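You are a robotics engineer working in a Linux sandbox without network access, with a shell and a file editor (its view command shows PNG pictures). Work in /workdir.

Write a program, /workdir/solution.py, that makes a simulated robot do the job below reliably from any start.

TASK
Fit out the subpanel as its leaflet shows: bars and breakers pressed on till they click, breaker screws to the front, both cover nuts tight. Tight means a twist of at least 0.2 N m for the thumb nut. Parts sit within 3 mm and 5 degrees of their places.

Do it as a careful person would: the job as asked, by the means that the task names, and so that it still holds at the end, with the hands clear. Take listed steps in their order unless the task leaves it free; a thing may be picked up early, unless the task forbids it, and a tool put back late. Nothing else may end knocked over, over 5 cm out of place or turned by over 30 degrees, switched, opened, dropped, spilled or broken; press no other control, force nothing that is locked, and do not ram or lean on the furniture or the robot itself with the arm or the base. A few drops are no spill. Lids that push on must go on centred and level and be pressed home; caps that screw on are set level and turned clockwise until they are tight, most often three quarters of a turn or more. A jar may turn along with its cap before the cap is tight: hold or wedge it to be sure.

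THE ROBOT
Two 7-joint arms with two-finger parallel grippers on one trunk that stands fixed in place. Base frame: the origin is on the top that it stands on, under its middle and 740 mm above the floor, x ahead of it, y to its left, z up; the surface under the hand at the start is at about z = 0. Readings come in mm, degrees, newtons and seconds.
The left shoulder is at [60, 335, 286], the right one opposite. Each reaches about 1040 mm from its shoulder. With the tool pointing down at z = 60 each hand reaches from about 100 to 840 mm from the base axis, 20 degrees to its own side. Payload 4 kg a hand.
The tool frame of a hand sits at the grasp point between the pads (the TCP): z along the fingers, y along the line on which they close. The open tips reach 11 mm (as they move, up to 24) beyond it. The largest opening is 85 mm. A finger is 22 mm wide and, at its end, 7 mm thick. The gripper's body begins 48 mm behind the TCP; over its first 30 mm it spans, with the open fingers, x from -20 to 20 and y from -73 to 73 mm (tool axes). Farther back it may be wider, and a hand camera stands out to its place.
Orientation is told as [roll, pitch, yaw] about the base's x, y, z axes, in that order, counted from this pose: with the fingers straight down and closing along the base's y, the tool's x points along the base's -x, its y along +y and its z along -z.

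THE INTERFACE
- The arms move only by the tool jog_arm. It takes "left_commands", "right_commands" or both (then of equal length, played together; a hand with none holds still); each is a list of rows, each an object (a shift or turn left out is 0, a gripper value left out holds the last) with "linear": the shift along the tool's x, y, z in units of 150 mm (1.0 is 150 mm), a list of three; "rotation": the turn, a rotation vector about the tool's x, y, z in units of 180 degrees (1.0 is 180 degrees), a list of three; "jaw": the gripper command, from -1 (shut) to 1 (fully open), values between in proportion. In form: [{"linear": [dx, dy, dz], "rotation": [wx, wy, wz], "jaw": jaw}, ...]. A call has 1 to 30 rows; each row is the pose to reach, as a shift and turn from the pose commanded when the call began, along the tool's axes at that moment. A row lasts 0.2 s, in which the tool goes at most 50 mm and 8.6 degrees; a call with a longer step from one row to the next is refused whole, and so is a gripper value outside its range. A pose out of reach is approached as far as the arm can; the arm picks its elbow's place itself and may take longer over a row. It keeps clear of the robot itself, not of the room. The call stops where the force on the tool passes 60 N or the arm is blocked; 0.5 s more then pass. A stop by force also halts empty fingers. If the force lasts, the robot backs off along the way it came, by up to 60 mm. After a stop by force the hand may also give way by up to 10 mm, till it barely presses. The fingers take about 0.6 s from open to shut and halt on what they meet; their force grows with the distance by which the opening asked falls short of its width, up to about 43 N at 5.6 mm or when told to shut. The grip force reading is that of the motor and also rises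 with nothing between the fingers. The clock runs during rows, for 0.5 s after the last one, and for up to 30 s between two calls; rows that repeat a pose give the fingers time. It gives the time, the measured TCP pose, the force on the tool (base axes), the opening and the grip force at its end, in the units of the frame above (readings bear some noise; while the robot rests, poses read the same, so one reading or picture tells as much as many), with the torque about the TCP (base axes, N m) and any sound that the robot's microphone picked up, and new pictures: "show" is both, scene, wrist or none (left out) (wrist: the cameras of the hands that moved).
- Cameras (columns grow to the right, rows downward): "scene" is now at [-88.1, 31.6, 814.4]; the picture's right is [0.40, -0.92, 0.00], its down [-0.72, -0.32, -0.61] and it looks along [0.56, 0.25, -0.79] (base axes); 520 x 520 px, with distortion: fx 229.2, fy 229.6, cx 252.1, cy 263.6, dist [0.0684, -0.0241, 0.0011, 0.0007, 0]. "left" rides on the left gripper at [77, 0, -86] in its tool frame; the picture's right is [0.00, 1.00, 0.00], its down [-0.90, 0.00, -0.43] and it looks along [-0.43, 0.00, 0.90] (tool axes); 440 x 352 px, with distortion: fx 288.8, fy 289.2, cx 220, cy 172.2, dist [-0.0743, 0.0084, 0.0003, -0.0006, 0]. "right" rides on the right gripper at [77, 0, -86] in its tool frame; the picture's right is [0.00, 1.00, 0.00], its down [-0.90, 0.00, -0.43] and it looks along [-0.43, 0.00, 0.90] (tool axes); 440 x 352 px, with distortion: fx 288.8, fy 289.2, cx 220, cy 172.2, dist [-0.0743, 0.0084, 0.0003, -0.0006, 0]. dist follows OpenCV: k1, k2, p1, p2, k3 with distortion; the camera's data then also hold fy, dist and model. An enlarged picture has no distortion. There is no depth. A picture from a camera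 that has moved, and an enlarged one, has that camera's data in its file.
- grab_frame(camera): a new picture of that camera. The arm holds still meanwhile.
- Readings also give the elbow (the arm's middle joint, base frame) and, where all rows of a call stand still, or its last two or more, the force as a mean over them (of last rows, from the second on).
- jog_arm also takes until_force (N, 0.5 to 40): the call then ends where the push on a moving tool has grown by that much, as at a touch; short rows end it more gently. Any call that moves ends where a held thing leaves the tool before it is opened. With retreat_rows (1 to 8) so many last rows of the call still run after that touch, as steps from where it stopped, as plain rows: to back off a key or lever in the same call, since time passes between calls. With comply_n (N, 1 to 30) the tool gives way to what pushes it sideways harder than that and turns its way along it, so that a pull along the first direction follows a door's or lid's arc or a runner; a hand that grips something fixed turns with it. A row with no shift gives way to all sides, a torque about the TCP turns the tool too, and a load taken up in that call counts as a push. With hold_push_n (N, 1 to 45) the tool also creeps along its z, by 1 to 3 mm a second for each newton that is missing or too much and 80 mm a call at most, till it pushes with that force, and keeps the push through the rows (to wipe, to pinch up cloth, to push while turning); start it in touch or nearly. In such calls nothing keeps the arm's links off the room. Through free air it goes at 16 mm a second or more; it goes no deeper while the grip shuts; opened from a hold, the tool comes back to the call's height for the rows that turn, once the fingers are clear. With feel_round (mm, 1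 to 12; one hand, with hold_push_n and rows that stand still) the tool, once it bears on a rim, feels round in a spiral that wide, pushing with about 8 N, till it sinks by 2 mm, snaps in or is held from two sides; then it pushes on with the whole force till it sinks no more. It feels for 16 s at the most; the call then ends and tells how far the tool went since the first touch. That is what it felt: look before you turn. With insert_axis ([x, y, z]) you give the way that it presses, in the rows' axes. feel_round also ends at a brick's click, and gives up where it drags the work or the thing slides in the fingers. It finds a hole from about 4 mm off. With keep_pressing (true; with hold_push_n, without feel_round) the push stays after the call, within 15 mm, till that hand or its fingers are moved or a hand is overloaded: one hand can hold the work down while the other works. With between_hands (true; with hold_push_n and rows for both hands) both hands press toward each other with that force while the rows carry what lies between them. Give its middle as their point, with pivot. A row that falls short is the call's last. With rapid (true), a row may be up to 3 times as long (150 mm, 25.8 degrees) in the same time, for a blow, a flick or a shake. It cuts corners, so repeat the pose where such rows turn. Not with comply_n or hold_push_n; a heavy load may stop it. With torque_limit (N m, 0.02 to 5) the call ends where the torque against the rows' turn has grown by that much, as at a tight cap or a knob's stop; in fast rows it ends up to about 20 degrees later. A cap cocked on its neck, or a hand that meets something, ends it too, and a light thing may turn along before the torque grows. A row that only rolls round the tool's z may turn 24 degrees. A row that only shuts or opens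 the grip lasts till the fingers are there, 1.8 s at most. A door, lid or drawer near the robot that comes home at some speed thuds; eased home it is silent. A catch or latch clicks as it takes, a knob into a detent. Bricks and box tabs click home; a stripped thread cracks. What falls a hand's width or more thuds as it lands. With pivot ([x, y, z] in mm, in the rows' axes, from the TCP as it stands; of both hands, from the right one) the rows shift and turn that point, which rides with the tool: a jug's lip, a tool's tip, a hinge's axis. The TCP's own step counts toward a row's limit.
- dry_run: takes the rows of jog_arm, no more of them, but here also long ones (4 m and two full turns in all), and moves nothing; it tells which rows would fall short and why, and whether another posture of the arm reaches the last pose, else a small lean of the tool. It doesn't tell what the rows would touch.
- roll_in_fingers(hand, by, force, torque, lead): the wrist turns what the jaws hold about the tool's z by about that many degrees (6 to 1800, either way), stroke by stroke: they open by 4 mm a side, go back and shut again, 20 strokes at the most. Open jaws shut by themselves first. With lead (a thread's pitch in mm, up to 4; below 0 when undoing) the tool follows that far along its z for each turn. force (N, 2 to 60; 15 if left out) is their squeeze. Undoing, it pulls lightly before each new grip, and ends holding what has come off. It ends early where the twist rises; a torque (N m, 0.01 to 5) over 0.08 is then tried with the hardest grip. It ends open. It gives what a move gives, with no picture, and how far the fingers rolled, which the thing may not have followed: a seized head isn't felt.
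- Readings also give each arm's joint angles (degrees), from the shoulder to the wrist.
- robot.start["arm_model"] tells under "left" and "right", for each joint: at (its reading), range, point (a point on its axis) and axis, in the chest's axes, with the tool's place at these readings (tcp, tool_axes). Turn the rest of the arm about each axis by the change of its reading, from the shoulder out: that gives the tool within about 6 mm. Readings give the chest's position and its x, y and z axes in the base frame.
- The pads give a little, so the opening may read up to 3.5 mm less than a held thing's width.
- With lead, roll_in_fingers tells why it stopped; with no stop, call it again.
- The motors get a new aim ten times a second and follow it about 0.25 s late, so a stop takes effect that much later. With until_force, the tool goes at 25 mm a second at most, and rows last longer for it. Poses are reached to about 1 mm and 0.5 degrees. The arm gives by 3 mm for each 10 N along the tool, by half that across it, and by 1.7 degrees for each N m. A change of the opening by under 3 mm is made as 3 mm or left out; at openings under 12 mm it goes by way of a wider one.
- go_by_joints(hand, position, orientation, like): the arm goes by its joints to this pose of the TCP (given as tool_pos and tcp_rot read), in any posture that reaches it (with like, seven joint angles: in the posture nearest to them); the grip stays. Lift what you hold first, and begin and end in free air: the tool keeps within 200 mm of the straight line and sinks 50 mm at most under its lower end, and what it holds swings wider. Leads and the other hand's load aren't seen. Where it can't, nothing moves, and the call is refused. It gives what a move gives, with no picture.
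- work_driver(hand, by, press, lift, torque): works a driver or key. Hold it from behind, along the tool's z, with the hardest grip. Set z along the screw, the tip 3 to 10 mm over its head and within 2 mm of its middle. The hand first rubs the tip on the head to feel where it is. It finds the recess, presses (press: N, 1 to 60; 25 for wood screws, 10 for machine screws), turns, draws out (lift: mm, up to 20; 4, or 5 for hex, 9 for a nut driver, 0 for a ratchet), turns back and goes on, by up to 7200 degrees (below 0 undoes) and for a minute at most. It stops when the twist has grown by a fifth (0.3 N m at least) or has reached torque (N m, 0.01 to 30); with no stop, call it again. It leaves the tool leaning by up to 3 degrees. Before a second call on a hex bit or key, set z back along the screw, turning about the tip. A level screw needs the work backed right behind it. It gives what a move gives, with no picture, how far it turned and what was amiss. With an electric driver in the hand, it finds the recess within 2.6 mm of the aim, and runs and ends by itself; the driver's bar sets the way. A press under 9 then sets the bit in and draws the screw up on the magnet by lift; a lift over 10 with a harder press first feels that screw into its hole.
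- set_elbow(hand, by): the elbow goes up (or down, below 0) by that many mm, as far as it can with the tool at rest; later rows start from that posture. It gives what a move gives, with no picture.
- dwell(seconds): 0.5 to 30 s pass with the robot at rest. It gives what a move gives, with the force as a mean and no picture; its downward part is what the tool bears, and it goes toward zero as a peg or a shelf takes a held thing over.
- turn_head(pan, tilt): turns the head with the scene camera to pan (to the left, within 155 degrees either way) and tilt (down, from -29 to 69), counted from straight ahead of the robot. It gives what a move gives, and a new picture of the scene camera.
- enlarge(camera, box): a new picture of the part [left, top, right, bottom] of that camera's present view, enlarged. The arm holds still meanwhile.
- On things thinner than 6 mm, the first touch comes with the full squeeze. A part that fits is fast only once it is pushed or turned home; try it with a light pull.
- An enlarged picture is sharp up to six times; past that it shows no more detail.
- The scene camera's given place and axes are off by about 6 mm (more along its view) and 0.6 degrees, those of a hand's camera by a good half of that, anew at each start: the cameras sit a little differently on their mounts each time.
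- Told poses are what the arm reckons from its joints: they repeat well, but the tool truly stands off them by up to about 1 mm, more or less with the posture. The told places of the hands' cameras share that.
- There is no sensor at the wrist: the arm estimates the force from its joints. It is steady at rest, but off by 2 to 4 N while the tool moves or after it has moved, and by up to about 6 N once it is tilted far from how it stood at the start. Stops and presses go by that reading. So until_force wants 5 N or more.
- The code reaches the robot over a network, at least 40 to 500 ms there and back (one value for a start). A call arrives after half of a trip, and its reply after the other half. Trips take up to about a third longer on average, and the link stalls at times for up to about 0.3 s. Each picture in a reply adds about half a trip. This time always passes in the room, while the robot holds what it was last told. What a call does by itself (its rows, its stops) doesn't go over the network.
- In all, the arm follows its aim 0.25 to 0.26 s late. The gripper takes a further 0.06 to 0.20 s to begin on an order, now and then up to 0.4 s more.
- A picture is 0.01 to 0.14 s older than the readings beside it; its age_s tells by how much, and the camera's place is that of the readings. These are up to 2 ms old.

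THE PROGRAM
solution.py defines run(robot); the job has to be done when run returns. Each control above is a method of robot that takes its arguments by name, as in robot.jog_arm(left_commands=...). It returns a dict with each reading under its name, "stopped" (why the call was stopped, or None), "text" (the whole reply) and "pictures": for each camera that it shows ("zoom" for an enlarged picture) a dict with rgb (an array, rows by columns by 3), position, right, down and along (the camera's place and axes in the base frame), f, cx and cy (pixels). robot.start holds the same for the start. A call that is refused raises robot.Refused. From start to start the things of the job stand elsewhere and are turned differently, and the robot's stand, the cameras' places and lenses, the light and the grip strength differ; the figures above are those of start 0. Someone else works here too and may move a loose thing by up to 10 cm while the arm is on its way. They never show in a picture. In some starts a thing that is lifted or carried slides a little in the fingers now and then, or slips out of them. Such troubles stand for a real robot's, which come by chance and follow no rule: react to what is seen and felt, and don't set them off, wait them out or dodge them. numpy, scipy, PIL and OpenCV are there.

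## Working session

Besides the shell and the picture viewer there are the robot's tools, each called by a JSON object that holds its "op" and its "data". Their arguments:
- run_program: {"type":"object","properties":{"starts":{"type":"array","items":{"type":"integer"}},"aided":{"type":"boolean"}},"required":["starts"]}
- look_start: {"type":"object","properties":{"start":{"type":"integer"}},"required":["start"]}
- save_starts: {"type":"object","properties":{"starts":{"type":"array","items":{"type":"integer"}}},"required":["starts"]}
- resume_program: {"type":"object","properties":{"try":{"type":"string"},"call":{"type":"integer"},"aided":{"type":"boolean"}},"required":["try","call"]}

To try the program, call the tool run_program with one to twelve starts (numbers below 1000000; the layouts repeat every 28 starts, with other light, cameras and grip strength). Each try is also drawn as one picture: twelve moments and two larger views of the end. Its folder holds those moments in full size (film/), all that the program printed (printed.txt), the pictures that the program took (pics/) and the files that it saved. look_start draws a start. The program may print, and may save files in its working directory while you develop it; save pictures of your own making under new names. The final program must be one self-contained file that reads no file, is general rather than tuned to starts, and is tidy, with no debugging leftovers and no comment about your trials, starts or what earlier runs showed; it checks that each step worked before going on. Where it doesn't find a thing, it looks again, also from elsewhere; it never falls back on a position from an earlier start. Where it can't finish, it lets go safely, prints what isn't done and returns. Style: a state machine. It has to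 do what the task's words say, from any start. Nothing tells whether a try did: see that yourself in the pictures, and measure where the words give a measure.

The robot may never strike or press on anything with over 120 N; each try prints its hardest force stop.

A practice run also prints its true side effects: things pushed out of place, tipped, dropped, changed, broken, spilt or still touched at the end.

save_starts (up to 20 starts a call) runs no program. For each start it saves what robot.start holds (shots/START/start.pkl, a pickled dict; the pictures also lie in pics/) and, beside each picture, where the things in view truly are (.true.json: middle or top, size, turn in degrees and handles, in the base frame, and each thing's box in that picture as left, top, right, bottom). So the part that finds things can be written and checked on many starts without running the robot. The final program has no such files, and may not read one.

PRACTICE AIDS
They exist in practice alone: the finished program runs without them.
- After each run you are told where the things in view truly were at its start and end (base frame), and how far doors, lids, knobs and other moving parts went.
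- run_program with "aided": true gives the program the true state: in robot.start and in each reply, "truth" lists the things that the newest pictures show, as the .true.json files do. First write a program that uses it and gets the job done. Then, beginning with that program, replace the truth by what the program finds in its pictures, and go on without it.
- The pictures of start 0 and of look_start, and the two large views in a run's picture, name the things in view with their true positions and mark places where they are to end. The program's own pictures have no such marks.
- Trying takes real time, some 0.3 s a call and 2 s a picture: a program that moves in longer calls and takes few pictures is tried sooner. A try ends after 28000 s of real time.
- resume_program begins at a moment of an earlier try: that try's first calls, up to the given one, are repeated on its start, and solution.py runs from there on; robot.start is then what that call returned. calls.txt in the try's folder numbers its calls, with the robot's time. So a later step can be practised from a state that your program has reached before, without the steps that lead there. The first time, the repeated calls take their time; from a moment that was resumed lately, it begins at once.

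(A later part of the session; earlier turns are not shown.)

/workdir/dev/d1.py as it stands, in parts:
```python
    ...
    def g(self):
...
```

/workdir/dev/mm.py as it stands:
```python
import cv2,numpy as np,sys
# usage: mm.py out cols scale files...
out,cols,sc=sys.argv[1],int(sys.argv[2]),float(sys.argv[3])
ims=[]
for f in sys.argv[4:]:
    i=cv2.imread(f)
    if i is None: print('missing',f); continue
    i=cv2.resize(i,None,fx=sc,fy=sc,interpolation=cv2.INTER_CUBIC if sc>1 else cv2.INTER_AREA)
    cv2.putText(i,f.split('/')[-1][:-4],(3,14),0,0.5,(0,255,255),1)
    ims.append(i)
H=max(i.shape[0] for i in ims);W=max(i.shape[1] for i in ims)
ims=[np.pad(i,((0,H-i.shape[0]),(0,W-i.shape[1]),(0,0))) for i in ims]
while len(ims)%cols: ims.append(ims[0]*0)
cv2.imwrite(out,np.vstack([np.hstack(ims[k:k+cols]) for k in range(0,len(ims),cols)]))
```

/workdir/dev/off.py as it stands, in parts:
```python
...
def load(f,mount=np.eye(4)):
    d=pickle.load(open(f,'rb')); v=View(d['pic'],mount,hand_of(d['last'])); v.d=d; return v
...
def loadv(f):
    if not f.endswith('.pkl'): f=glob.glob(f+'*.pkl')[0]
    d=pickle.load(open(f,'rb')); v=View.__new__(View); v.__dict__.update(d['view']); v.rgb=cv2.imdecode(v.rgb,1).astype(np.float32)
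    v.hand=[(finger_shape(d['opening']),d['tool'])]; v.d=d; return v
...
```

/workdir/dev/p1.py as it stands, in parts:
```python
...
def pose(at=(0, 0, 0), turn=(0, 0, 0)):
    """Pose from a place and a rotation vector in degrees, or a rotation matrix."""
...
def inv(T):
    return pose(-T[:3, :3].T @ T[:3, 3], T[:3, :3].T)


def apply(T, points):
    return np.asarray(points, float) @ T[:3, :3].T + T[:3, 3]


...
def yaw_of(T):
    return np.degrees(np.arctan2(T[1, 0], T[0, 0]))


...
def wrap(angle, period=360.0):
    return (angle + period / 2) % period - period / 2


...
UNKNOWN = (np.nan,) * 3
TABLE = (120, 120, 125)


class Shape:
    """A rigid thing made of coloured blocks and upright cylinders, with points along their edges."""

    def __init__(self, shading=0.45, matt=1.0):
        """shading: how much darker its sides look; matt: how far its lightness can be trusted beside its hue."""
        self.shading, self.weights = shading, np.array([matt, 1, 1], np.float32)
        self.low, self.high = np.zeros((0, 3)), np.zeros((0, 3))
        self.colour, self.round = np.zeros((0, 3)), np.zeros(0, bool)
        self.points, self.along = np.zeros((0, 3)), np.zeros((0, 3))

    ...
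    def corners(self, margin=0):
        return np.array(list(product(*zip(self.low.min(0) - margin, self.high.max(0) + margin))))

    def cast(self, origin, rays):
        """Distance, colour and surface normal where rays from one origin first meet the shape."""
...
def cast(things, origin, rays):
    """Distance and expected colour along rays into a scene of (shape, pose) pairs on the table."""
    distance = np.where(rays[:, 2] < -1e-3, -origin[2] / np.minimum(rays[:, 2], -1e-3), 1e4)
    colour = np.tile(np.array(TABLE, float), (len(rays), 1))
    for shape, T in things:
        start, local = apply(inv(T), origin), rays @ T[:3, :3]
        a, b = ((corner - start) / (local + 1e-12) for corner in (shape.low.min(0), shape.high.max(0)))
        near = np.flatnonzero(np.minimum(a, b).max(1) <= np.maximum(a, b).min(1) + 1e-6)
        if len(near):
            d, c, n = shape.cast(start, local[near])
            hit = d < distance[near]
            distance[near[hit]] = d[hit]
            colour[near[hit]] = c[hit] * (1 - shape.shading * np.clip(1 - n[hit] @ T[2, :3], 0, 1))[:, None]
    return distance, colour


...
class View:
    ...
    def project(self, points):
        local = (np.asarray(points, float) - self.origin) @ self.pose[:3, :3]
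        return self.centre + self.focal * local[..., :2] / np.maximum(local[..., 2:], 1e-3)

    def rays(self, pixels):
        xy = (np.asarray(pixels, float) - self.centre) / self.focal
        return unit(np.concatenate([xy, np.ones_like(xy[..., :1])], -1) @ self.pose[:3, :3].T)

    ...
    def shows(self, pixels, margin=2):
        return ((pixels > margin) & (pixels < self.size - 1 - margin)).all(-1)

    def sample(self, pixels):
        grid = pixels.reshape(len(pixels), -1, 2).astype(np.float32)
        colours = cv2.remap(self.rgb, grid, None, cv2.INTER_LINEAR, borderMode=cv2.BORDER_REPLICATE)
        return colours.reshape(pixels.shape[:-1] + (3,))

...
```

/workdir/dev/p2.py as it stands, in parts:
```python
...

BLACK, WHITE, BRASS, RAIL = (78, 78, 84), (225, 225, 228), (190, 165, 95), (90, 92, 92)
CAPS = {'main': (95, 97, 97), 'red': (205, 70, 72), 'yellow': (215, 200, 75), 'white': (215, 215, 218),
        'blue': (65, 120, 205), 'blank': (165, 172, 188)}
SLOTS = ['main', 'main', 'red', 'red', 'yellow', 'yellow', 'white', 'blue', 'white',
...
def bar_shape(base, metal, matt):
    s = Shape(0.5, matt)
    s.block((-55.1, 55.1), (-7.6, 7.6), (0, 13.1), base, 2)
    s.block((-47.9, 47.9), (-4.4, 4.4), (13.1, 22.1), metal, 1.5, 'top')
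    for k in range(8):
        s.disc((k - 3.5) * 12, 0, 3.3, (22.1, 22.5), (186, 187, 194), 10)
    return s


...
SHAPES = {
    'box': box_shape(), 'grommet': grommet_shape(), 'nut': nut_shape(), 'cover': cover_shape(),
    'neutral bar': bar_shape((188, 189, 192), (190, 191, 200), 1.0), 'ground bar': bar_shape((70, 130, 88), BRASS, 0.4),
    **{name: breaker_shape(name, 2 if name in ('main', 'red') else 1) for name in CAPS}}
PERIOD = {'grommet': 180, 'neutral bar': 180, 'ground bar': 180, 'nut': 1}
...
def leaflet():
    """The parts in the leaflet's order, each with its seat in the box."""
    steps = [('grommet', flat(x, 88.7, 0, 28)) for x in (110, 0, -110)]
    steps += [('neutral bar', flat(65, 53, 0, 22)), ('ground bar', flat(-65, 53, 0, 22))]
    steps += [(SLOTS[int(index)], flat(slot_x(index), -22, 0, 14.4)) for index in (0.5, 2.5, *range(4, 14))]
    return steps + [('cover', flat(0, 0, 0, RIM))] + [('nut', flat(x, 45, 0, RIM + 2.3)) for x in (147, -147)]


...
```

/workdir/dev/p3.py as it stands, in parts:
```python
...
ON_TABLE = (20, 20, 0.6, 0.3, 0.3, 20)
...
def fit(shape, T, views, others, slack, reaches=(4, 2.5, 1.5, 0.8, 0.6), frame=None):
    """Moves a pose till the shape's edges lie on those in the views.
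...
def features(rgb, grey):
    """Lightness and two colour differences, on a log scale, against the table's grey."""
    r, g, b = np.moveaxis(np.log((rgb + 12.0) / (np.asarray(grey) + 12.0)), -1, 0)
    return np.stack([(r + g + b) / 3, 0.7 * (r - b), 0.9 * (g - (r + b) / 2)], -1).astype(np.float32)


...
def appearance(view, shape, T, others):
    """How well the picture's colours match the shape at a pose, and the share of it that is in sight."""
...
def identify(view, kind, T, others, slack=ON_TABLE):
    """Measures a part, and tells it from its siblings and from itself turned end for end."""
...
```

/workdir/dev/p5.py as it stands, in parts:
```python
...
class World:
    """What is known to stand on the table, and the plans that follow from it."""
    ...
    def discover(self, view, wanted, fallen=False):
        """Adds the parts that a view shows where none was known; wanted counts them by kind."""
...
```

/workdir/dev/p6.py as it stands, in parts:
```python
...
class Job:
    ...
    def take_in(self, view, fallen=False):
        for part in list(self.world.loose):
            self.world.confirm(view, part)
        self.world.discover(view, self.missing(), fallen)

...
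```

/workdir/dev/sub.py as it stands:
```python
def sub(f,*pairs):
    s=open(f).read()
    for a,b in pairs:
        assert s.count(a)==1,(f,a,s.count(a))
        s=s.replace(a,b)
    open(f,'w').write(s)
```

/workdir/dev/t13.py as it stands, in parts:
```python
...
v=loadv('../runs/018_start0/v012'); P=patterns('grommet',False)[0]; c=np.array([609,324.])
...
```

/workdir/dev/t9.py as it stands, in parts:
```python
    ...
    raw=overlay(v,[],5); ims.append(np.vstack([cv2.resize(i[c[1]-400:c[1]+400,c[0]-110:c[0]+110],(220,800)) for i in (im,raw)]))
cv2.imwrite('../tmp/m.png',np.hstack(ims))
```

```bash
cd /workdir; head -120 runs/018_start0/log.txt | cut -c1-260
```

```text
prepare [grommet #1] t=0 effort=0
   3 t=3 jog_ p=[451.  434.8 341.9] s=180 l=[0. 0.] e=[0. 0. 0.] F=[0. 0. 0.] w=85.1 g=0.0  
   4 t=8 jog_ p=[451.  434.8 341.7] s=180 l=[-0.  0.] e=[ 0.   0.  -0.2] F=[-0.6 -1.8  0.6] w=85.1 g=0.1  
   5 t=11 jog_10 p=[451.6 435.4 342. ] s=20 l=[ 0. -0.] e=[0.6 0.6 0.1] F=[1.5 1.1 0.6] w=85.1 g=0.1  
find_box [grommet #1] t=11 effort=0
   6 t=13 jog_7 p=[529.4 248.6 289.5] s=0 l=[ -0. -25.] e=[-0.2 -0.4  0.3] F=[ 2.   0.7 -0.2] w=85.1 g=0.0  
   7 t=14 dwel p=[529.5 248.7 289.5] s=0 l=[ -0. -25.] e=[-0.1 -0.3  0.3] F=[ 2.   0.6 -0.1] w=85.1 g=0.1  
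   look v001_find_box f=267 call 8
   9 t=22 jog_15 p=[556.7 270.  205.1] s=80 l=[-0. -0.] e=[0.  0.2 0.4] F=[ 1.4 -3.5  2.3] w=85.1 g=0.0  
   10 t=24 dwel p=[556.5 270.1 205.1] s=80 l=[-0. -0.] e=[-0.2  0.3  0.4] F=[ 1.4 -3.5  2.3] w=85.1 g=0.1  
   look v002_find_box f=277 call 11
   12 t=28 jog_17 p=[456.3 217.7 177.8] s=0 l=[  0. -45.] e=[ 0.1 -0.5  0.1] F=[ 1.  -1.5 -1. ] w=85.1 g=0.1  
   13 t=30 dwel p=[456.5 218.1 178.1] s=0 l=[  0. -45.] e=[ 0.3 -0.1  0.4] F=[ 1.  -1.5 -1. ] w=85.1 g=0.1  
   look v003_find_box f=272 call 14
   15 t=33 jog_7 p=[577.4 218.6 159.2] s=0 l=[-0.  0.] e=[ 0.3  0.3 -0.4] F=[ 0.6  0.1 -0.4] w=85.1 g=0.1  
   16 t=34 dwel p=[577.4 218.7 159.4] s=0 l=[-0. -0.] e=[ 0.3  0.4 -0.2] F=[ 1.3 -1.7  1.2] w=85.1 g=0.0  
   look v004_find_box f=268 call 17
   18 t=37 jog_9 p=[570.3 177.1 195.4] s=-60 l=[ 0. -0.] e=[ 0.3 -0.4 -0.3] F=[ 2.1 -1.1 -0.4] w=85.1 g=0.1  
   19 t=38 dwel p=[570.3 177.3 195.5] s=-60 l=[ 0. -0.] e=[ 0.3 -0.2 -0.2] F=[ 2.1 -1.1 -0.4] w=85.1 g=0.0  
   look v005_find_box f=267 call 20
     box support 0.74 change [-2.7 -5.8 -3.2][ 0.1 -0.  -0. ]
     box support 0.67 change [ 3.7 -0.6 -2.8][-0.2 -0.4  0.2]
     box support 0.73 change [ 0.6 -0.5 -3. ][ 0.1  0.2 -0.1]
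     box support 0.69 change [ 5.1 -1.3 -2.4][ 0.1 -0.2 -0. ]
     mount [ 4.5  0.1 -3.3][ 0.  -0.   0.3] box [549.  214.    0.2][ 0.  -0.1 -0.3]
survey [grommet #1] t=38 effort=0
   21 t=42 jog_12 p=[449.1 319.5 229.4] s=0 l=[ -0. -25.] e=[-0.   0.4  0.2] F=[ 2.6 -1.2 -0.8] w=85.1 g=0.0  
   22 t=44 dwel p=[449.3 319.4 229.4] s=0 l=[ -0. -25.] e=[0.2 0.3 0.2] F=[ 2.7 -1.2 -0.8] w=85.1 g=0.0  
   look v006_survey f=267 call 23
   24 t=46 jog_5 p=[363.5 259.7 293.5] s=0 l=[ 0. -0.] e=[0.2 0.7 0.5] F=[ 1.3 -1.1  2.3] w=85.1 g=0.1  
   25 t=47 dwel p=[363.6 259.8 293.5] s=0 l=[ 0. -0.] e=[0.3 0.8 0.5] F=[ 1.4 -1.2  2.3] w=85.1 g=0.0  
   look v007_survey f=267 call 26
   27 t=50 jog_9 p=[629.9 298.9 229.2] s=0 l=[  0. -25.] e=[ 0.8 -0.2 -0. ] F=[ 1.  -1.9 -0.3] w=85.1 g=0.1  
   28 t=52 dwel p=[629.5 299.  229.4] s=0 l=[  0. -25.] e=[ 0.4 -0.1  0.2] F=[ 1.  -1.9 -0.4] w=85.1 g=0.1  
   look v008_survey f=267 call 29
   30 t=54 jog_6 p=[769.7 249.  239. ] s=0 l=[  0. -25.] e=[ 0.5 -0.1 -0.2] F=[1.  0.6 1.5] w=85.1 g=0.1  
   31 t=55 dwel p=[769.3 249.5 239.2] s=0 l=[  0. -25.] e=[ 0.1  0.4 -0. ] F=[1.5 1.2 1.9] w=85.1 g=0.1  
   look v009_survey f=267 call 32
   33 t=57 jog_4 p=[868.2 259.8 223.8] s=-0 l=[ -0. -40.] e=[-0.1  0.7  0.7] F=[ 0.6 -1.5  2.5] w=85.1 g=0.1  
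   34 t=58 dwel p=[868.1 259.7 223.9] s=-0 l=[ -0. -40.] e=[-0.2  0.6  0.8] F=[ 0.5 -1.6  2.5] w=85.1 g=0.0  
   look v010_survey f=267 call 35
     discover v006_survey 9.0s wanted 20: ['neutral bar [466. 354.   0.] 3 up1.0', 'ground bar [622. 371.   0.] 174 up1.0', 'grommet [665. 410.  -0.] -1 up1.0', 'grommet [610. 438.  -0.] 11 up1.0', 'nut [376. 345.   0.] -0 up1.0', 'nut [462. 407.   0.] -0 up1.
     discover v007_survey 6.2s wanted 14: ['cover [247. 230.   0.] 88 up1.0']
     confirm neutral bar [466.7 352.9] -> neutral bar score 0.43 sight 0.75 moved [-0.6  3.1 -0. ][-0.  -0.  -1.1] False 
     discover v008_survey 6.2s wanted 13: ['main [734. 125.  -0.] 3 up1.0', 'yellow [822. 121.  -0.] -17 up1.0', 'yellow [726. 323.   0.] 2 up1.0', 'yellow [826. 381.  -0.] 14 up1.0', 'blue [798. 249.  -0.] 5 up1.0']
     discover v009_survey 5.4s wanted 8: ['yellow [984. 388.  -0.] 16 up1.0', 'yellow [911. 272.  -0.] -25 up1.0', 'white [977. 159.  -0.] -4 up1.0', 'white [906. 391.  -0.] 9 up1.0', 'blue [921. 103.  -0.] -31 up1.0', 'blue [978. 263.  -0.] -28 up1.0', 'blank
     discover v010_survey 1.0s wanted 1: []
search [grommet #1] t=58 effort=0
   36 t=93 jog_16 p=[393.2 384.3 142.6] s=0 l=[ -0. -15.] e=[ 0.1 -0.  -0. ] F=[ 2.6 -2.6  1. ] w=85.1 g=0.1  
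   37 t=94 dwel p=[393.4 384.2 142.5] s=0 l=[ -0. -15.] e=[ 0.3 -0.1 -0.1] F=[ 2.7 -2.6  0.9] w=85.1 g=0.1  
   look v011_search f=267 call 38
     discover v011_search 0.7s wanted 1: []
   39 t=97 jog_5 p=[499.3 384.3 139.2] s=0 l=[  0. -25.] e=[ 0.9 -0.  -0.1] F=[ 1.4 -0.6  0.8] w=85.1 g=0.1  
   40 t=98 dwel p=[498.9 384.4 139.2] s=0 l=[  0. -25.] e=[ 0.5  0.1 -0.1] F=[ 1.4 -0.7  0.8] w=85.1 g=0.0  
   look v012_search f=267 call 41
     confirm grommet [607.2 322.4] -> grommet score 0.32 sight 1.00 moved [-0.  -1.4  0. ][-0.   0.   3.4] False REMOVED
     discover v012_search 0.9s wanted 2: []
   42 t=102 jog_5 p=[628.7 384.7 139.3] s=0 l=[  0. -25.] e=[0.3 0.4 0. ] F=[ 0.9 -1.9  1. ] w=85.1 g=0.1  
   43 t=103 dwel p=[628.8 384.8 139.3] s=0 l=[  0. -25.] e=[0.4 0.5 0. ] F=[ 0.8 -2.1  0.6] w=85.1 g=0.1  
   look v013_search f=267 call 44
     discover v013_search 0.8s wanted 2: []
   45 t=106 jog_5 p=[748.8 384.6 139.2] s=0 l=[  0. -25.] e=[ 0.4  0.3 -0.1] F=[ 0.1 -3.2  1. ] w=85.1 g=0.1  
   46 t=108 dwel p=[748.6 384.8 139.1] s=0 l=[  0. -25.] e=[ 0.2  0.5 -0.2] F=[ 0.  -3.1  0.9] w=85.1 g=0.1  
   look v014_search f=267 call 47
     discover v014_search 1.0s wanted 2: []
   48 t=111 jog_4 p=[835.1 384.5 131.3] s=0 l=[ -0. -35.] e=[ 0.4  0.2 -0.4] F=[1.2 0.  1.6] w=85.1 g=0.0  
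   49 t=113 dwel p=[834.8 384.9 131.5] s=0 l=[ -0. -35.] e=[ 0.1  0.6 -0.2] F=[1.3 0.1 1.5] w=85.1 g=0.0  
   look v015_search f=267 call 50
     confirm yellow [825.2 380.6] -> yellow score 0.44 sight 1.00 moved [-0.1  0.6  0.1][ 0.  -0.  -0.2] False 
     discover v015_search 1.2s wanted 2: []
   51 t=117 jog_4 p=[898.8 384.3 116.7] s=0 l=[  0. -52.] e=[ 0.2 -0.   0.2] F=[ 0.6 -2.3 -1. ] w=85.1 g=0.1  
   52 t=118 dwel p=[898.9 384.6 116.4] s=0 l=[  0. -52.] e=[ 0.3  0.3 -0.1] F=[ 0.6 -2.2 -1. ] w=85.1 g=0.1  
   look v016_search f=267 call 53
     discover v016_search 1.0s wanted 2: []
   54 t=124 jog_17 p=[393.  159.3 143.2] s=0 l=[  0. -15.] e=[-0.1 -0.   0.6] F=[ 2.3 -0.7  0.2] w=85.1 g=0.0  
   55 t=125 dwel p=[393.5 159.2 143. ] s=-0 l=[ -0. -15.] e=[ 0.4 -0.1  0.4] F=[ 2.3 -0.8  0.3] w=85.1 g=0.1  
   look v017_search f=267 call 56
     discover v017_search 1.3s wanted 2: []
   57 t=129 jog_5 p=[499.  159.4 139.8] s=0 l=[  0. -25.] e=[0.6 0.1 0.5] F=[-0.9  0.1 -0.6] w=85.1 g=0.2  
   58 t=130 dwel p=[499.1 159.6 139.7] s=0 l=[  0. -25.] e=[0.7 0.3 0.4] F=[-0.5  0.1 -0.4] w=85.1 g=0.1  
   look v018_search f=267 call 59
     discover v018_search 1.1s wanted 2: []
   60 t=134 jog_5 p=[629.1 159.7 139. ] s=0 l=[  0. -25.] e=[ 0.7  0.4 -0.3] F=[ 1.5 -2.7 -0.4] w=85.1 g=0.0  
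   61 t=135 dwel p=[628.8 159.7 139.2] s=0 l=[  0. -25.] e=[ 0.4  0.4 -0.1] F=[ 1.5 -2.7 -0.5] w=85.1 g=0.1  
   look v019_search f=267 call 62
     discover v019_search 1.1s wanted 2: []
   63 t=139 jog_5 p=[749.4 159.8 139.5] s=-0 l=[ -0. -25.] e=[1.  0.5 0.2] F=[ 1.6 -1.7 -0.9] w=85.1 g=0.0  
   64 t=140 dwel p=[749.  159.9 139.7] s=0 l=[  0. -25.] e=[0.6 0.6 0.4] F=[ 1.  -1.8 -0.3] w=85.1 g=0.0  
   look v020_search f=267 call 65
     discover v020_search 1.3s wanted 2: []
   66 t=144 jog_4 p=[834.5 159.4 131.3] s=0 l=[  0. -35.] e=[-0.2  0.1 -0.4] F=[ 0.1 -0.8 -0.3] w=85.1 g=0.1  
   67 t=145 dwel p=[834.8 159.7 132.2] s=0 l=[  0. -35.] e=[0.1 0.4 0.5] F=[ 1.  -1.4  0.3] w=85.1 g=0.1  
   look v021_search f=267 call 68
     discover v021_search 1.0s wanted 2: []
   69 t=149 jog_4 p=[898.9 159.1 116.9] s=0 l=[  0. -52.] e=[ 0.3 -0.2  0.4] F=[ 1.5 -0.2 -1.3] w=85.1 g=0.1  
   70 t=150 dwel p=[899.1 159.5 116.8] s=0 l=[  0. -52.] e=[0.5 0.2 0.3] F=[-0.2 -0.9 -1.2] w=85.1 g=0.1  
   look v022_search f=267 call 71
     discover v022_search 1.1s wanted 2: []
   72 t=156 jog_17 p=[416.1 370.3 166.8] s=70 l=[-0. -0.] e=[0.6 0.  0.2] F=[2.3 0.  1.6] w=85.1 g=0.0  
   73 t=158 dwel p=[415.9 370.3 166.9] s=70 l=[-0. -0.] e=[0.4 0.  0.3] F=[1.7 0.9 1.4] w=85.1 g=0.0  
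   look v023_search f=267 call 74
     discover v023_search 7.6s wanted 2: []
   75 t=168 jog_6 p=[565.9 370.1 166.3] s=70 l=[-0. -0.] e=[ 0.4 -0.2 -0.3] F=[ 1.5 -0.8  0.3] w=85.1 g=0.0  
   76 t=169 dwel p=[565.6 370.1 166.5] s=70 l=[-0. -0.] e=[ 0.1 -0.2 -0.1] F=[ 1.5 -0.7  0.2] w=85.1 g=0.1  
   look v024_search f=267 call 77
     confirm neutral bar [466.6 353.1] -> neutral bar score 0.42 sight 1.00 moved [-0.1  0.6  0.1][ 0.   0.  -0.3] False 
     discover v024_search 7.7s wanted 2: ['grommet [609. 324.  -0.] 166 up1.0']
   78 t=180 jog_6 p=[715.6 370.  166.7] s=70 l=[-0. -0.] e=[ 0.1 -0.3  0.1] F=[ 0.8 -0.1 -0.4] w=85.1 g=0.1  
   79 t=181 dwel p=[715.4 370.3 167. ] s=70 l=[-0. -0.] e=[-0.1  0.   0.4] F=[ 0.7  0.  -0.3] w=85.1 g=0.1  
   look v025_search f=267 call 80
     confirm neutral bar [466.6 353.1] -> neutral bar score 0.28 sight 0.60 moved [-0.5  1.4  0. ][ 0.  -0.  -0.1] False REMOVED
     discover v025_search 6.9s wanted 2: []
   81 t=192 jog_12 p=[350.7 329.  197.3] s=0 l=[-0. 10.] e=[ 0.3 -0.2 -0. ] F=[ 2.4 -0.3  0.9] w=85.1 g=0.0  
   82 t=194 dwel p=[350.7 329.  197.3] s=0 l=[-0. 10.] e=[ 0.3 -0.2 -0. ] F=[2.4 0.3 0.6] w=85.1 g=0.0  
   look v026_search f=267 call 83
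     discover v026_search 3.8s wanted 2: []
choose [grommet #1] t=194 effort=0
     plan fit grommet [609.5 438.5  -0.2] yaw 11 w 13/27 spin 11 lean [-0.1  0. ] to [659.4 302.1]
inspect [grommet #1] t=194 effort=0
   84 t=202 jog_10 p=[609.8 438.9 117.1] s=11 l=[-0.  0.] e=[ 0.3  0.3 -0.1] F=[ 0.4 -1.2  0.9] w=85.1 g=0.1  
```

```bash
cd /workdir/runs/018_start0; python ../../dev/mm.py /workdir/tmp/m.png 2 1.0 v006_survey.jpg v012_search.jpg v015_search.jpg v024_search.jpg; python -c "
from PIL import Image; print(Image.open('/workdir/tmp/m.png').size)"
```

```text
(1320, 1052)
```

View /workdir/tmp/m.png

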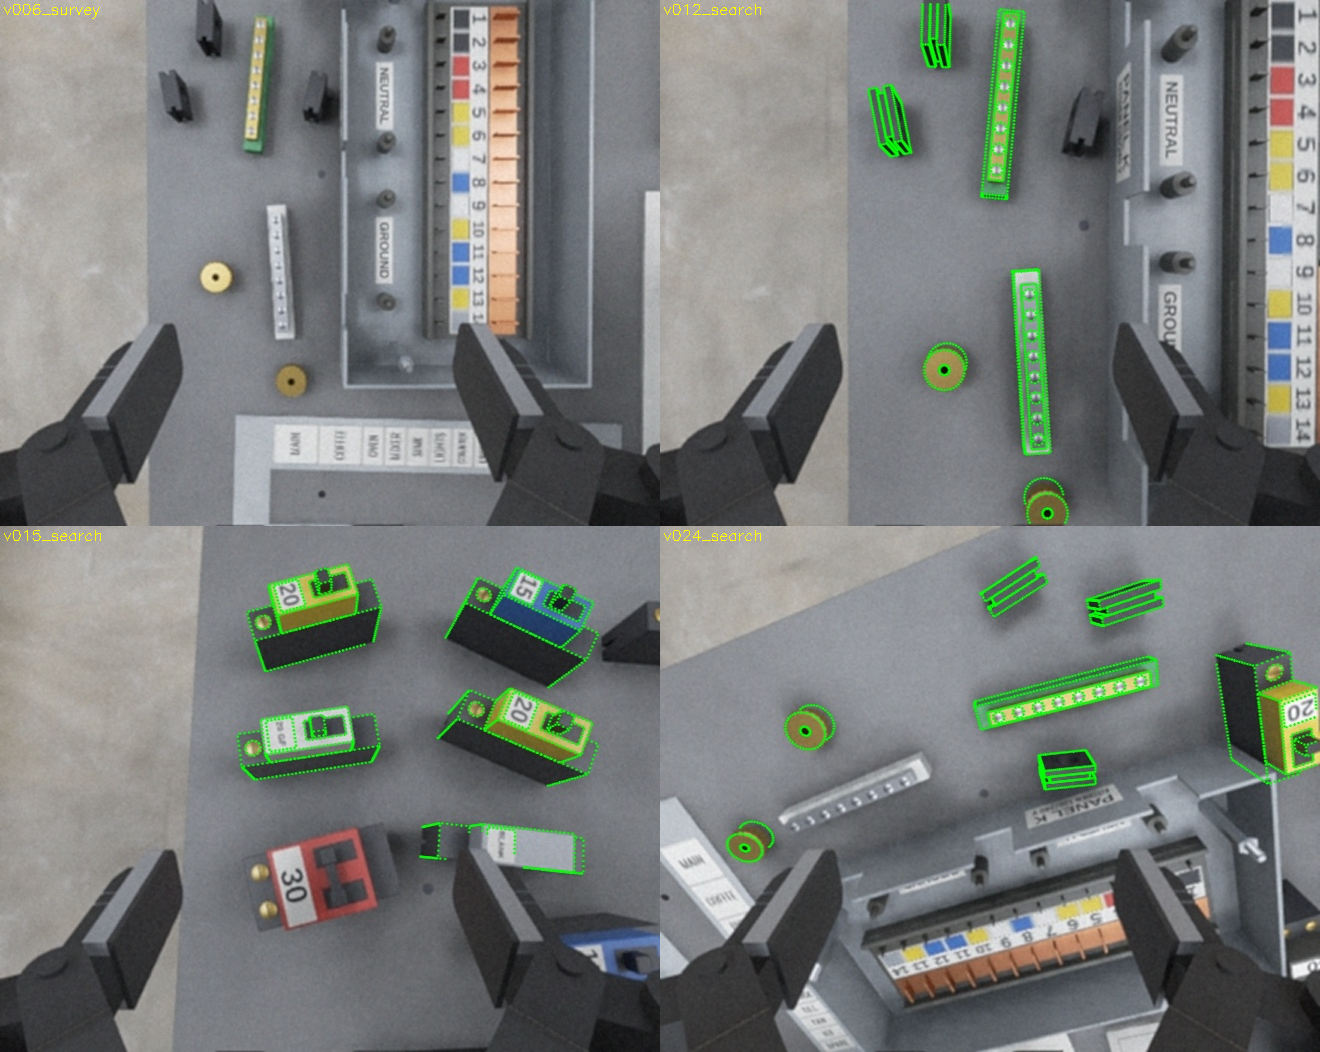

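```bash
cd /workdir/dev; cat t13.py; ls ../runs/007_start0/*.pkl | xargs -n1 basename | tr '\n' ' '; python - <<'E'
import pickle,numpy as np
ref=pickle.load(open('../tmp/ref.pkl','rb'))
print(ref.keys(),[len(v[1]) for v in ref.values()])
E
```

```text
from off import *
from collections import defaultdict
cal=pickle.load(open('../tmp/cal.pkl','rb')); ref=pickle.load(open('../tmp/ref.pkl','rb'))
for s in ref:
    d=f'../runs/007_start{s}/'; m,box=cal[s]; parts=ref[s][1]; col=defaultdict(list)
    vs=[load(d+n+'.pkl',m) for n in ('s1a','s2a','s2b','s3a','s3b','c0','c1','c2','c3')]
    if s==0: vs+=[loadv(f'../runs/018_start0/v{n:03d}') for n in range(11,27)]
    for v in vs:
        for k,T in parts:
            if k in('nut','cover'): continue
            oth=[(SHAPES['box'],box)]+[(SHAPES[a],b) for a,b in parts if b is not T]
            if appearance(v,SHAPES[k],T,oth)[1]<0.8: continue
            T,sup=fit(SHAPES[k],T,[v],oth,ON_TABLE,(2,1))
            c=v.project(apply(T,SHAPES[k].corners())); px=np.stack(np.meshgrid(*(np.arange(a,b,1.) for a,b in zip(c.min(0),c.max(0)))),-1).reshape(-1,2); px=px[v.shows(px)]
            r=v.rays(px); dist,cc,nn=SHAPES[k].cast(apply(inv(T),v.origin),r@T[:3,:3]); d2,_=cast(oth+v.hand,v.origin,r); nn=nn@T[:3,:3].T
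            ok=np.isfinite(dist)&(dist<d2)&(cc==SHAPES[k].colour[0]).all(1); rgb=v.rgb[px[:,1].astype(int),px[:,0].astype(int)].mean(1)/v.grey.mean()*121.7/SHAPES[k].colour[0].mean()
            for name,n in (('+x',(1,0,0)),('-x',(-1,0,0)),('+y',(0,1,0)),('-y',(0,-1,0)),('top',(0,0,1))):
                w=ok&(nn@n>0.8)
                if w.sum()>40: col[FAMILY[k] if k!='neutral bar' else 'neu',name].append(np.median(rgb[w]))
    for fam in ('breaker','grommet','neu'): print(s,fam,' '.join(f'{n}:{np.median(col[fam,n]):.2f}({len(col[fam,n])})' for n in ('+x','-x','+y','-y','top') if col[fam,n]),end=' | ')
    print()
v=loadv('../runs/018_start0/v012'); P=patterns('grommet',False)[0]; c=np.array([609,324.])
pl,sc,y=P.scores(v,c-30,c+30,P.yaws); b=np.unravel_index(sc.argmax(),sc.shape); print(sc[b],pl[b]-c,y[b])
pl,sc,y=P.scores(v,c-24,c+24,P.yaws,v.origin-(*c,0)); b=np.unravel_index(sc.argmax(),sc.shape); print(sc[b],pl[b]-c,y[b])
w=world_of(v); w.loose=[p for p in w.loose if np.hypot(*(p.pose[:2,3]-c))>10]
for s_,T in P.search(v,TABLE_LOW,TABLE_HIGH,3,w.things()): r=identify(v,'grommet',T,w.things()); print(round(s_,2),T[:2,3],yaw_of(T),r.pose[:2,3],yaw_of(r.pose),r.score,r.in_sight)
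print(identify(v,'grommet',flat(609,324,166),w.things())[2:])
c0.pkl c0z.pkl c1.pkl c1z.pkl c2.pkl c2z.pkl c3.pkl c3z.pkl s0.pkl s0a.pkl s0b.pkl s1.pkl s1a.pkl s1b.pkl s2.pkl s2a.pkl s2b.pkl s3.pkl s3a.pkl s3b.pkl dict_keys([0, 2, 6, 11, 13, 18, 19]) [20, 20, 20, 20, 20, 20, 20]
```

```bash
cd /workdir/dev; cat > t14.py <<'E'
from off import *
from collections import defaultdict
cal=pickle.load(open('../tmp/cal.pkl','rb')); ref=pickle.load(open('../tmp/ref.pkl','rb'))
col=defaultdict(list)
for s in ref:
    d=f'../runs/007_start{s}/'; m,box=cal[s]; parts=ref[s][1]
    vs=[load(d+n+'.pkl',m) for n in ('s0','s1','s2','s3','c0','c1','c2','c3')]
    if s==0: vs+=[loadv(f'../runs/018_start0/v{n:03d}') for n in range(11,27)]
    for v in vs:
        for k,T in parts:
            oth=[(SHAPES['box'],box)]+[(SHAPES[a],b) for a,b in parts if b is not T]
            if appearance(v,SHAPES[k],T,oth)[1]<0.8: continue
            T,sup=fit(SHAPES[k],T,[v],oth,ON_TABLE,(2,1))
            c=v.project(apply(T,SHAPES[k].corners())); px=np.stack(np.meshgrid(*(np.arange(a,b,.7) for a,b in zip(c.min(0),c.max(0)))),-1).reshape(-1,2); px=px[v.shows(px)]
            r=v.rays(px); dist,cc,nn=SHAPES[k].cast(apply(inv(T),v.origin),r@T[:3,:3]); d2,_=cast(oth+v.hand,v.origin,r); nn=nn@T[:3,:3].T
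            rgb=v.sample(px[:,None])[:,0]/v.grey*np.array(TABLE)
            for c0 in np.unique(SHAPES[k].colour,axis=0):
              ok=np.isfinite(dist)&(dist<d2)&(cc==c0).all(1)
              for name,n in (('+x',(1,0,0)),('-x',(-1,0,0)),('+y',(0,1,0)),('-y',(0,-1,0)),('top',(0,0,1))):
                w=ok&(nn@n>0.8)
                if w.sum()>25: col[k,tuple(c0.astype(int)),name].append(np.median(rgb[w],0))
for k,c0 in dict.fromkeys((k,c) for k,c,_ in sorted(col)):
    t=np.array(col[k,c0,'top']) if col[k,c0,'top'] else np.array([c0])
    print(f'{k:12s}',np.array(c0),'top',np.median(t,0).round(),np.percentile(t.mean(1),(5,95)).round(),' '.join(f'{n}:{np.median(np.mean(col[k,c0,n],1))/np.median(t.mean(1)):.2f}({len(col[k,c0,n])})' for n in ('+x','-x','+y','-y') if col[k,c0,n]))
E
time python t14.py
```

```text
Traceback (most recent call last):
  File "/workdir/dev/t14.py", line 16, in <module>
    rgb=v.sample(px[:,None])[:,0]/v.grey*np.array(TABLE)
        ~~~~~~~~^^^^^^^^^^^^
  File "/workdir/dev/p1.py", line 179, in sample
    colours = cv2.remap(self.rgb, grid, None, cv2.INTER_LINEAR, borderMode=cv2.BORDER_REPLICATE)
cv2.error: OpenCV(4.12.0) /io/opencv/modules/imgproc/src/imgwarp.cpp:1713: error: (-215:Assertion failed) dst.cols < SHRT_MAX && dst.rows < SHRT_MAX && src.cols < SHRT_MAX && src.rows < SHRT_MAX in function 'remap'


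real	0m1.137s
user	0m1.103s
sys	0m0.172s
```

```bash
cd /workdir/dev; sed -i 's|rgb=v.sample(px\[:,None\])\[:,0\]/v.grey|rgb=v.rgb[(px[:,1]+.5).astype(int),(px[:,0]+.5).astype(int)]/v.grey|' t14.py; time python t14.py
```

```text
blank        [78 78 84] top [84. 86. 91.] [81. 93.] -x:0.53(7) +y:0.69(3) -y:0.50(3)
blank        [165 172 188] top [172. 177. 188.] [173. 187.] -x:0.48(7) +y:0.63(3) -y:0.58(3)
blank        [225 225 228] top [224. 220. 225.] [208. 236.] 
blue         [ 65 120 205] top [ 85. 117. 173.] [116. 137.] +x:0.76(7) -x:0.53(26) +y:0.72(19) -y:0.67(5)
blue         [78 78 84] top [73. 78. 86.] [73. 95.] +x:0.93(7) -x:0.54(26) +y:0.94(18) -y:0.79(5)
blue         [190 165  95] top [153. 137.  95.] [112. 142.] 
blue         [225 225 228] top [191. 194. 205.] [177. 216.] 
cover        [90 90 95] top [105. 108. 116.] [103. 119.] 
cover        [90 92 92] top [85. 84. 83.] [82. 87.] +y:0.85(7) -y:0.90(3)
cover        [170 180 192] top [151. 154. 164.] [154. 163.] +x:0.78(8) +y:0.70(8) -y:0.81(5)
cover        [220 180  50] top [173. 147.  65.] [124. 136.] 
cover        [225 225 228] top [181. 180. 185.] [169. 194.] 
grommet      [82 82 89] top [84. 85. 92.] [ 71. 115.] +x:0.48(12) -x:0.37(45) +y:0.62(11) -y:0.48(63)
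ground bar   [ 70 130  88] top [ 69. 101.  77.] [ 64. 105.] +x:0.91(1) -x:0.83(12) +y:0.95(4) -y:0.67(24)
ground bar   [186 187 194] top [192. 185. 163.] [151. 220.] +x:1.06(3) -x:1.17(5)
ground bar   [190 165  95] top [202. 183. 130.] [119. 231.] +x:0.48(1) -x:0.45(11) +y:0.49(4) -y:0.42(24)
main         [78 78 84] top [79. 80. 84.] [71. 95.] +x:0.90(3) -x:0.49(7) +y:0.70(10)
main         [95 97 97] top [101. 101. 102.] [ 93. 112.] +x:0.76(2) -x:0.49(7) +y:0.62(9)
main         [190 165  95] top [150. 132.  93.] [116. 137.] 
main         [225 225 228] top [201. 199. 200.] [194. 227.] 
neutral bar  [186 187 194] top [164. 165. 177.] [136. 191.] +x:0.87(3)
neutral bar  [188 189 192] top [136. 136. 140.] [111. 178.] +x:0.94(7) +y:0.93(6) -y:0.69(19)
neutral bar  [190 191 200] top [160. 162. 175.] [118. 207.] +x:0.91(7) +y:0.79(6) -y:0.72(19)
nut          [40 30 15] top [71. 57. 23.] [ 23. 106.] 
nut          [190 165  95] top [176. 152.  93.] [ 93. 216.] +x:0.54(41) -x:0.56(17)
red          [78 78 84] top [ 97.  95. 102.] [ 77. 109.] -x:0.76(5) +y:0.70(2) -y:0.55(7)
red          [190 165  95] top [191. 169. 133.] [126. 178.] 
red          [205  70  72] top [182. 117. 121.] [106. 152.] -x:0.60(5) +y:0.57(1) -y:0.52(7)
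red          [225 225 228] top [220. 212. 212.] [175. 229.] 
white        [78 78 84] top [87. 87. 91.] [ 72. 105.] -x:0.58(14) +y:0.79(3) -y:0.68(7)
white        [190 165  95] top [159. 141.  99.] [120. 171.] 
white        [215 215 218] top [203. 203. 206.] [175. 222.] -x:0.56(14) +y:0.79(3) -y:0.75(7)
white        [225 225 228] top [219. 217. 217.] [180. 237.] 
yellow       [78 78 84] top [84. 84. 82.] [69. 96.] +x:0.76(6) -x:0.58(34) +y:0.71(15) -y:0.71(18)
yellow       [190 165  95] top [163. 146.  99.] [114. 172.] 
yellow       [215 200  75] top [200. 184. 105.] [148. 173.] +x:0.69(6) -x:0.52(34) +y:0.67(13) -y:0.66(19)
yellow       [225 225 228] top [207. 203. 187.] [181. 218.] 
real	0m27.312s
user	0m28.764s
sys	0m0.442s
```

```bash
cd /workdir/dev; cp -r /workdir/dev /workdir/tmp/dev_bak1; cat > t15.py <<'E'
# per-view discovery from an empty world + scores at the true poses
from off import *
from collections import defaultdict
cal=pickle.load(open('../tmp/cal.pkl','rb')); ref=pickle.load(open('../tmp/ref.pkl','rb'))
need=Counter(k for k,_ in leaflet()); good=defaultdict(list); mode=sys.argv[1]; miss=[];false=[];tot=0
def same(p,k,T): return p.kind==k and np.hypot(*(p.pose-T)[:2,3])<4 and abs(wrap(yaw_of(p.pose)-yaw_of(T),PERIOD.get(k,360)))<8
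for s in map(int,sys.argv[2:]):
    d=f'../runs/007_start{s}/'; m,box=cal[s]; parts=ref[s][1]
    vs=[(n,load(d+n+'.pkl',m)) for n in ('s0','s1','s2','s3','c0','c1','c2','c3')]
    if s==0: vs+=[(n,loadv(f'../runs/018_start0/v{n:03d}')) for n in (6,8,9,10,11,12,13,14,15,16,20,21,22,23,24,25)]
    for n,v in vs:
        vis=[]
        for k,T in parts:
            oth=[(SHAPES['box'],box)]+[(SHAPES[a],b) for a,b in parts if b is not T]
            if appearance(v,SHAPES[k],T,oth)[1]<0.9: continue
            vis.append((k,T))
            if 's' in mode:
                r=identify(v,k,T,oth); good[k].append((round(r.score,2),s,n,'' if same(r,k,T) else f'WRONG {r.kind} {(r.pose-T)[:2,3].round()}'))
        if 'd' in mode:
            w=World(box); w.take_in(v,need) if hasattr(w,'take_in') else w.discover(v,need); tot+=len(vis)
            miss+=[(s,n,k,tuple(T[:2,3].round().astype(int).tolist())) for k,T in vis if not any(same(p,k,T) for p in w.loose)]
            false+=[(s,n,p.kind,tuple(p.pose[:2,3].round().astype(int).tolist()),round(getattr(p,'score',0),2)) for p in w.loose if not any(same(p,k,T) for k,T in parts)]
for k in good: print(f'{k:12s}',len(good[k]),np.percentile([g[0] for g in good[k]],(10,50)),sorted(good[k])[:3],[g for g in good[k] if g[3]][:5])
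if 'd' in mode: print('visible',tot,'missed',len(miss),miss,'\nfalse',len(false),false)
E
time python t15.py s 0 2 6 11 13 18 19
```

```text
cover        7 [0.9  0.92] [(0.89, 19, 's0', ''), (0.9, 0, 's0', ''), (0.9, 6, 's0', '')] []Traceback (most recent call last):
  File "/workdir/dev/t15.py", line 23, in <module>
    for k in good: print(f'{k:12s}',len(good[k]),np.percentile([g[0] for g in good[k]],(10,50)),sorted(good[k])[:3],[g for g in good[k] if g[3]][:5])
                                                                                                ~~~~~~^^^^^^^^^
TypeError: '<' not supported between instances of 'int' and 'str'

real	0m36.183s
user	0m35.324s
sys	0m0.228s
```

```bash
cd /workdir/dev; sed -i 's/good\[k\].append((round(r.score,2),s,n,/good[k].append((round(r.score,2),s,str(n),/' t15.py; python t15.py s 0 2 6 11 13 18 19 > ../tmp/base_s.txt; cat ../tmp/base_s.txt
python - <<'E'
from sub import sub
sub('p1.py',
('''TABLE = (120, 120, 125)
''','''TABLE = (120, 120, 125)
SIDE_LIGHT = (0.14, 0.04, 0)  # how much lighter a face looks for being turned toward the lamps
'''),
('''            colour[near[hit]] = c[hit] * (1 - shape.shading * np.clip(1 - n[hit] @ T[2, :3], 0, 1))[:, None]
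''','''            n = n[hit] @ T[:3, :3].T
            colour[near[hit]] = c[hit] * (1 - shape.shading * np.clip(1 - n[:, 2], 0, 1) + n @ SIDE_LIGHT)[:, None]
'''),
("shading=0.45","shading=0.36"))
sub('p2.py',
("BLACK, WHITE, BRASS, RAIL = (78, 78, 84), (225, 225, 228), (190, 165, 95), (90, 92, 92)","BLACK, WHITE, BRASS, RAIL = (81, 82, 87), (215, 215, 218), (176, 152, 92), (88, 88, 88)"),
("""CAPS = {'main': (95, 97, 97), 'red': (205, 70, 72), 'yellow': (215, 200, 75), 'white': (215, 215, 218),
        'blue': (65, 120, 205), 'blank': (165, 172, 188)}""","""CAPS = {'main': (101, 101, 102), 'red': (190, 90, 93), 'yellow': (203, 186, 92), 'white': (205, 205, 208),
        'blue': (78, 117, 182), 'blank': (168, 173, 186)}"""),
("(186, 187, 194), 10)","(180, 180, 188), 10)"),
("bar_shape((188, 189, 192), (190, 191, 200), 1.0), 'ground bar': bar_shape((70, 130, 88), BRASS, 0.4)","bar_shape((165, 165, 168), (168, 170, 182), 1.0), 'ground bar': bar_shape((69, 108, 78), BRASS, 0.4)"),
("s = Shape(0.5, matt)","s = Shape(0.3, matt)"),
)
sub('p3.py',("0.7 * (r - b), 0.9 * (g - (r + b) / 2)","1.1 * (r - b), 1.6 * (g - (r + b) / 2)"))
E
python t15.py s 0 2 6 11 13 18 19
```

```text
cover        7 [0.9  0.92] [(0.89, 19, 's0', ''), (0.9, 0, 's0', ''), (0.9, 6, 's0', '')] []
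nut          53 [0.75 0.79] [(0.7, 0, 's0', ''), (0.72, 0, 'c2', ''), (0.72, 19, 's1', '')] []
grommet      77 [0.62 0.84] [(0.25, 0, '8', ''), (0.29, 0, 's2', ''), (0.51, 0, 'c0', '')] []
neutral bar  22 [0.41 0.59] [(0.4, 11, 's2', ''), (0.41, 0, '24', ''), (0.41, 18, 'c0', '')] []
ground bar   28 [0.65 0.77] [(0.6, 13, 's1', ''), (0.64, 13, 's2', ''), (0.64, 18, 's1', '')] []
yellow       48 [0.74 0.83] [(0.7, 0, '10', ''), (0.71, 0, '25', ''), (0.73, 11, 's3', '')] []
blue         39 [0.74 0.86] [(0.67, 19, 's3', ''), (0.69, 0, '20', ''), (0.71, 6, 's3', '')] []
red          11 [0.68 0.73] [(0.68, 0, 's3', ''), (0.68, 6, 's3', ''), (0.72, 19, 's3', '')] []
white        16 [0.76 0.84] [(0.75, 0, '16', ''), (0.75, 6, 's3', ''), (0.77, 18, 's3', '')] []
blank        13 [0.66 0.78] [(0.58, 0, '10', ''), (0.65, 0, '9', ''), (0.71, 19, 's3', '')] []
main         7 [0.71 0.78] [(0.7, 0, '20', ''), (0.72, 0, '25', ''), (0.72, 6, 's3', '')] []
cover        7 [0.9  0.92] [(0.89, 19, 's0', ''), (0.91, 0, 's0', ''), (0.91, 6, 's0', '')] []
nut          53 [0.76 0.8 ] [(0.72, 0, 'c2', ''), (0.74, 0, '24', ''), (0.75, 0, '24', '')] []
grommet      77 [0.63 0.79] [(0.24, 0, '8', ''), (0.31, 0, 's2', ''), (0.52, 0, '12', '')] []
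neutral bar  22 [0.48 0.55] [(0.43, 2, 's1', ''), (0.45, 11, 's2', ''), (0.48, 13, 's2', '')] []
ground bar   28 [0.67 0.76] [(0.63, 13, 's1', ''), (0.66, 13, 'c0', ''), (0.66, 18, 's1', '')] []
yellow       48 [0.76 0.83] [(0.71, 0, '10', ''), (0.74, 0, 's3', ''), (0.74, 11, 's3', '')] []
blue         39 [0.75 0.86] [(0.69, 0, '20', ''), (0.69, 19, 's3', ''), (0.72, 19, 's3', '')] []
red          11 [0.74 0.78] [(0.73, 6, 's3', ''), (0.74, 0, 's3', ''), (0.75, 0, '9', '')] []
white        16 [0.74 0.83] [(0.73, 19, 's3', ''), (0.74, 6, 's3', ''), (0.75, 0, '16', '')] []
blank        13 [0.66 0.78] [(0.6, 0, '10', ''), (0.65, 0, '9', ''), (0.7, 19, 's3', '')] []
main         7 [0.7  0.78] [(0.69, 0, '20', ''), (0.71, 0, '25', ''), (0.73, 6, 's3', '')] []
```

```bash
cd /workdir/dev; cat > t16.py <<'E'
from off import *
cal=pickle.load(open('../tmp/cal.pkl','rb')); ref=pickle.load(open('../tmp/ref.pkl','rb')); kind=sys.argv[1]; tiles=[]
for s in ref:
    d=f'../runs/007_start{s}/'; m,box=cal[s]; parts=ref[s][1]
    vs=[(n,load(d+n+'.pkl',m)) for n in ('s1','s2','c0','c1','c0z','c1z')]
    if s==0: vs+=[(n,loadv(f'../runs/018_start0/v{n:03d}')) for n in (6,12,23,24)]
    for n,v in vs:
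        for k,T in parts:
            if k!=kind: continue
            oth=[(SHAPES['box'],box)]+[(SHAPES[a],b) for a,b in parts if b is not T]
            if appearance(v,SHAPES[k],T,oth)[1]<0.7: continue
            T,sup=fit(SHAPES[k],T,[v],oth,ON_TABLE); mt=appearance(v,SHAPES[k],T,oth)[0]
            if kind=='grommet' and sup*mt>0.45: continue
            c=v.project(apply(T,SHAPES[k].corners(8))); lo,hi=c.min(0),c.max(0); h=(hi-lo).max()/2; mid=(lo+hi)/2
            H=260;W=130 if kind!='grommet' else 260
            px=np.stack(np.meshgrid(np.linspace(-h*W/H,h*W/H,W),np.linspace(-h,h,H)),-1)
            if (hi-lo)[0]>(hi-lo)[1] and kind!='grommet': px=px[...,::-1]
            px=px+mid; real=v.sample(px); model=np.nan_to_num(cast([(SHAPES[k],T)]+oth+v.hand,v.origin,v.rays(px.reshape(-1,2)))[1]).reshape(H,W,3)*v.grey/TABLE
            im=np.hstack([real,model]).clip(0,255).astype(np.uint8)[...,::-1].copy(); cv2.putText(im,f'{s} {n} s{sup:.2f} m{mt:.2f}',(2,12),0,.45,(0,255,255)); tiles.append(im)
n=1560//tiles[0].shape[1]; tiles=tiles[:n*4]; tiles+=[0*tiles[0]]*(-len(tiles)%n)
cv2.imwrite('../tmp/m.png',np.vstack([np.hstack(tiles[i:i+n]) for i in range(0,len(tiles),n)]))
E
python t16.py 'neutral bar'
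```

```text
(no output)
```

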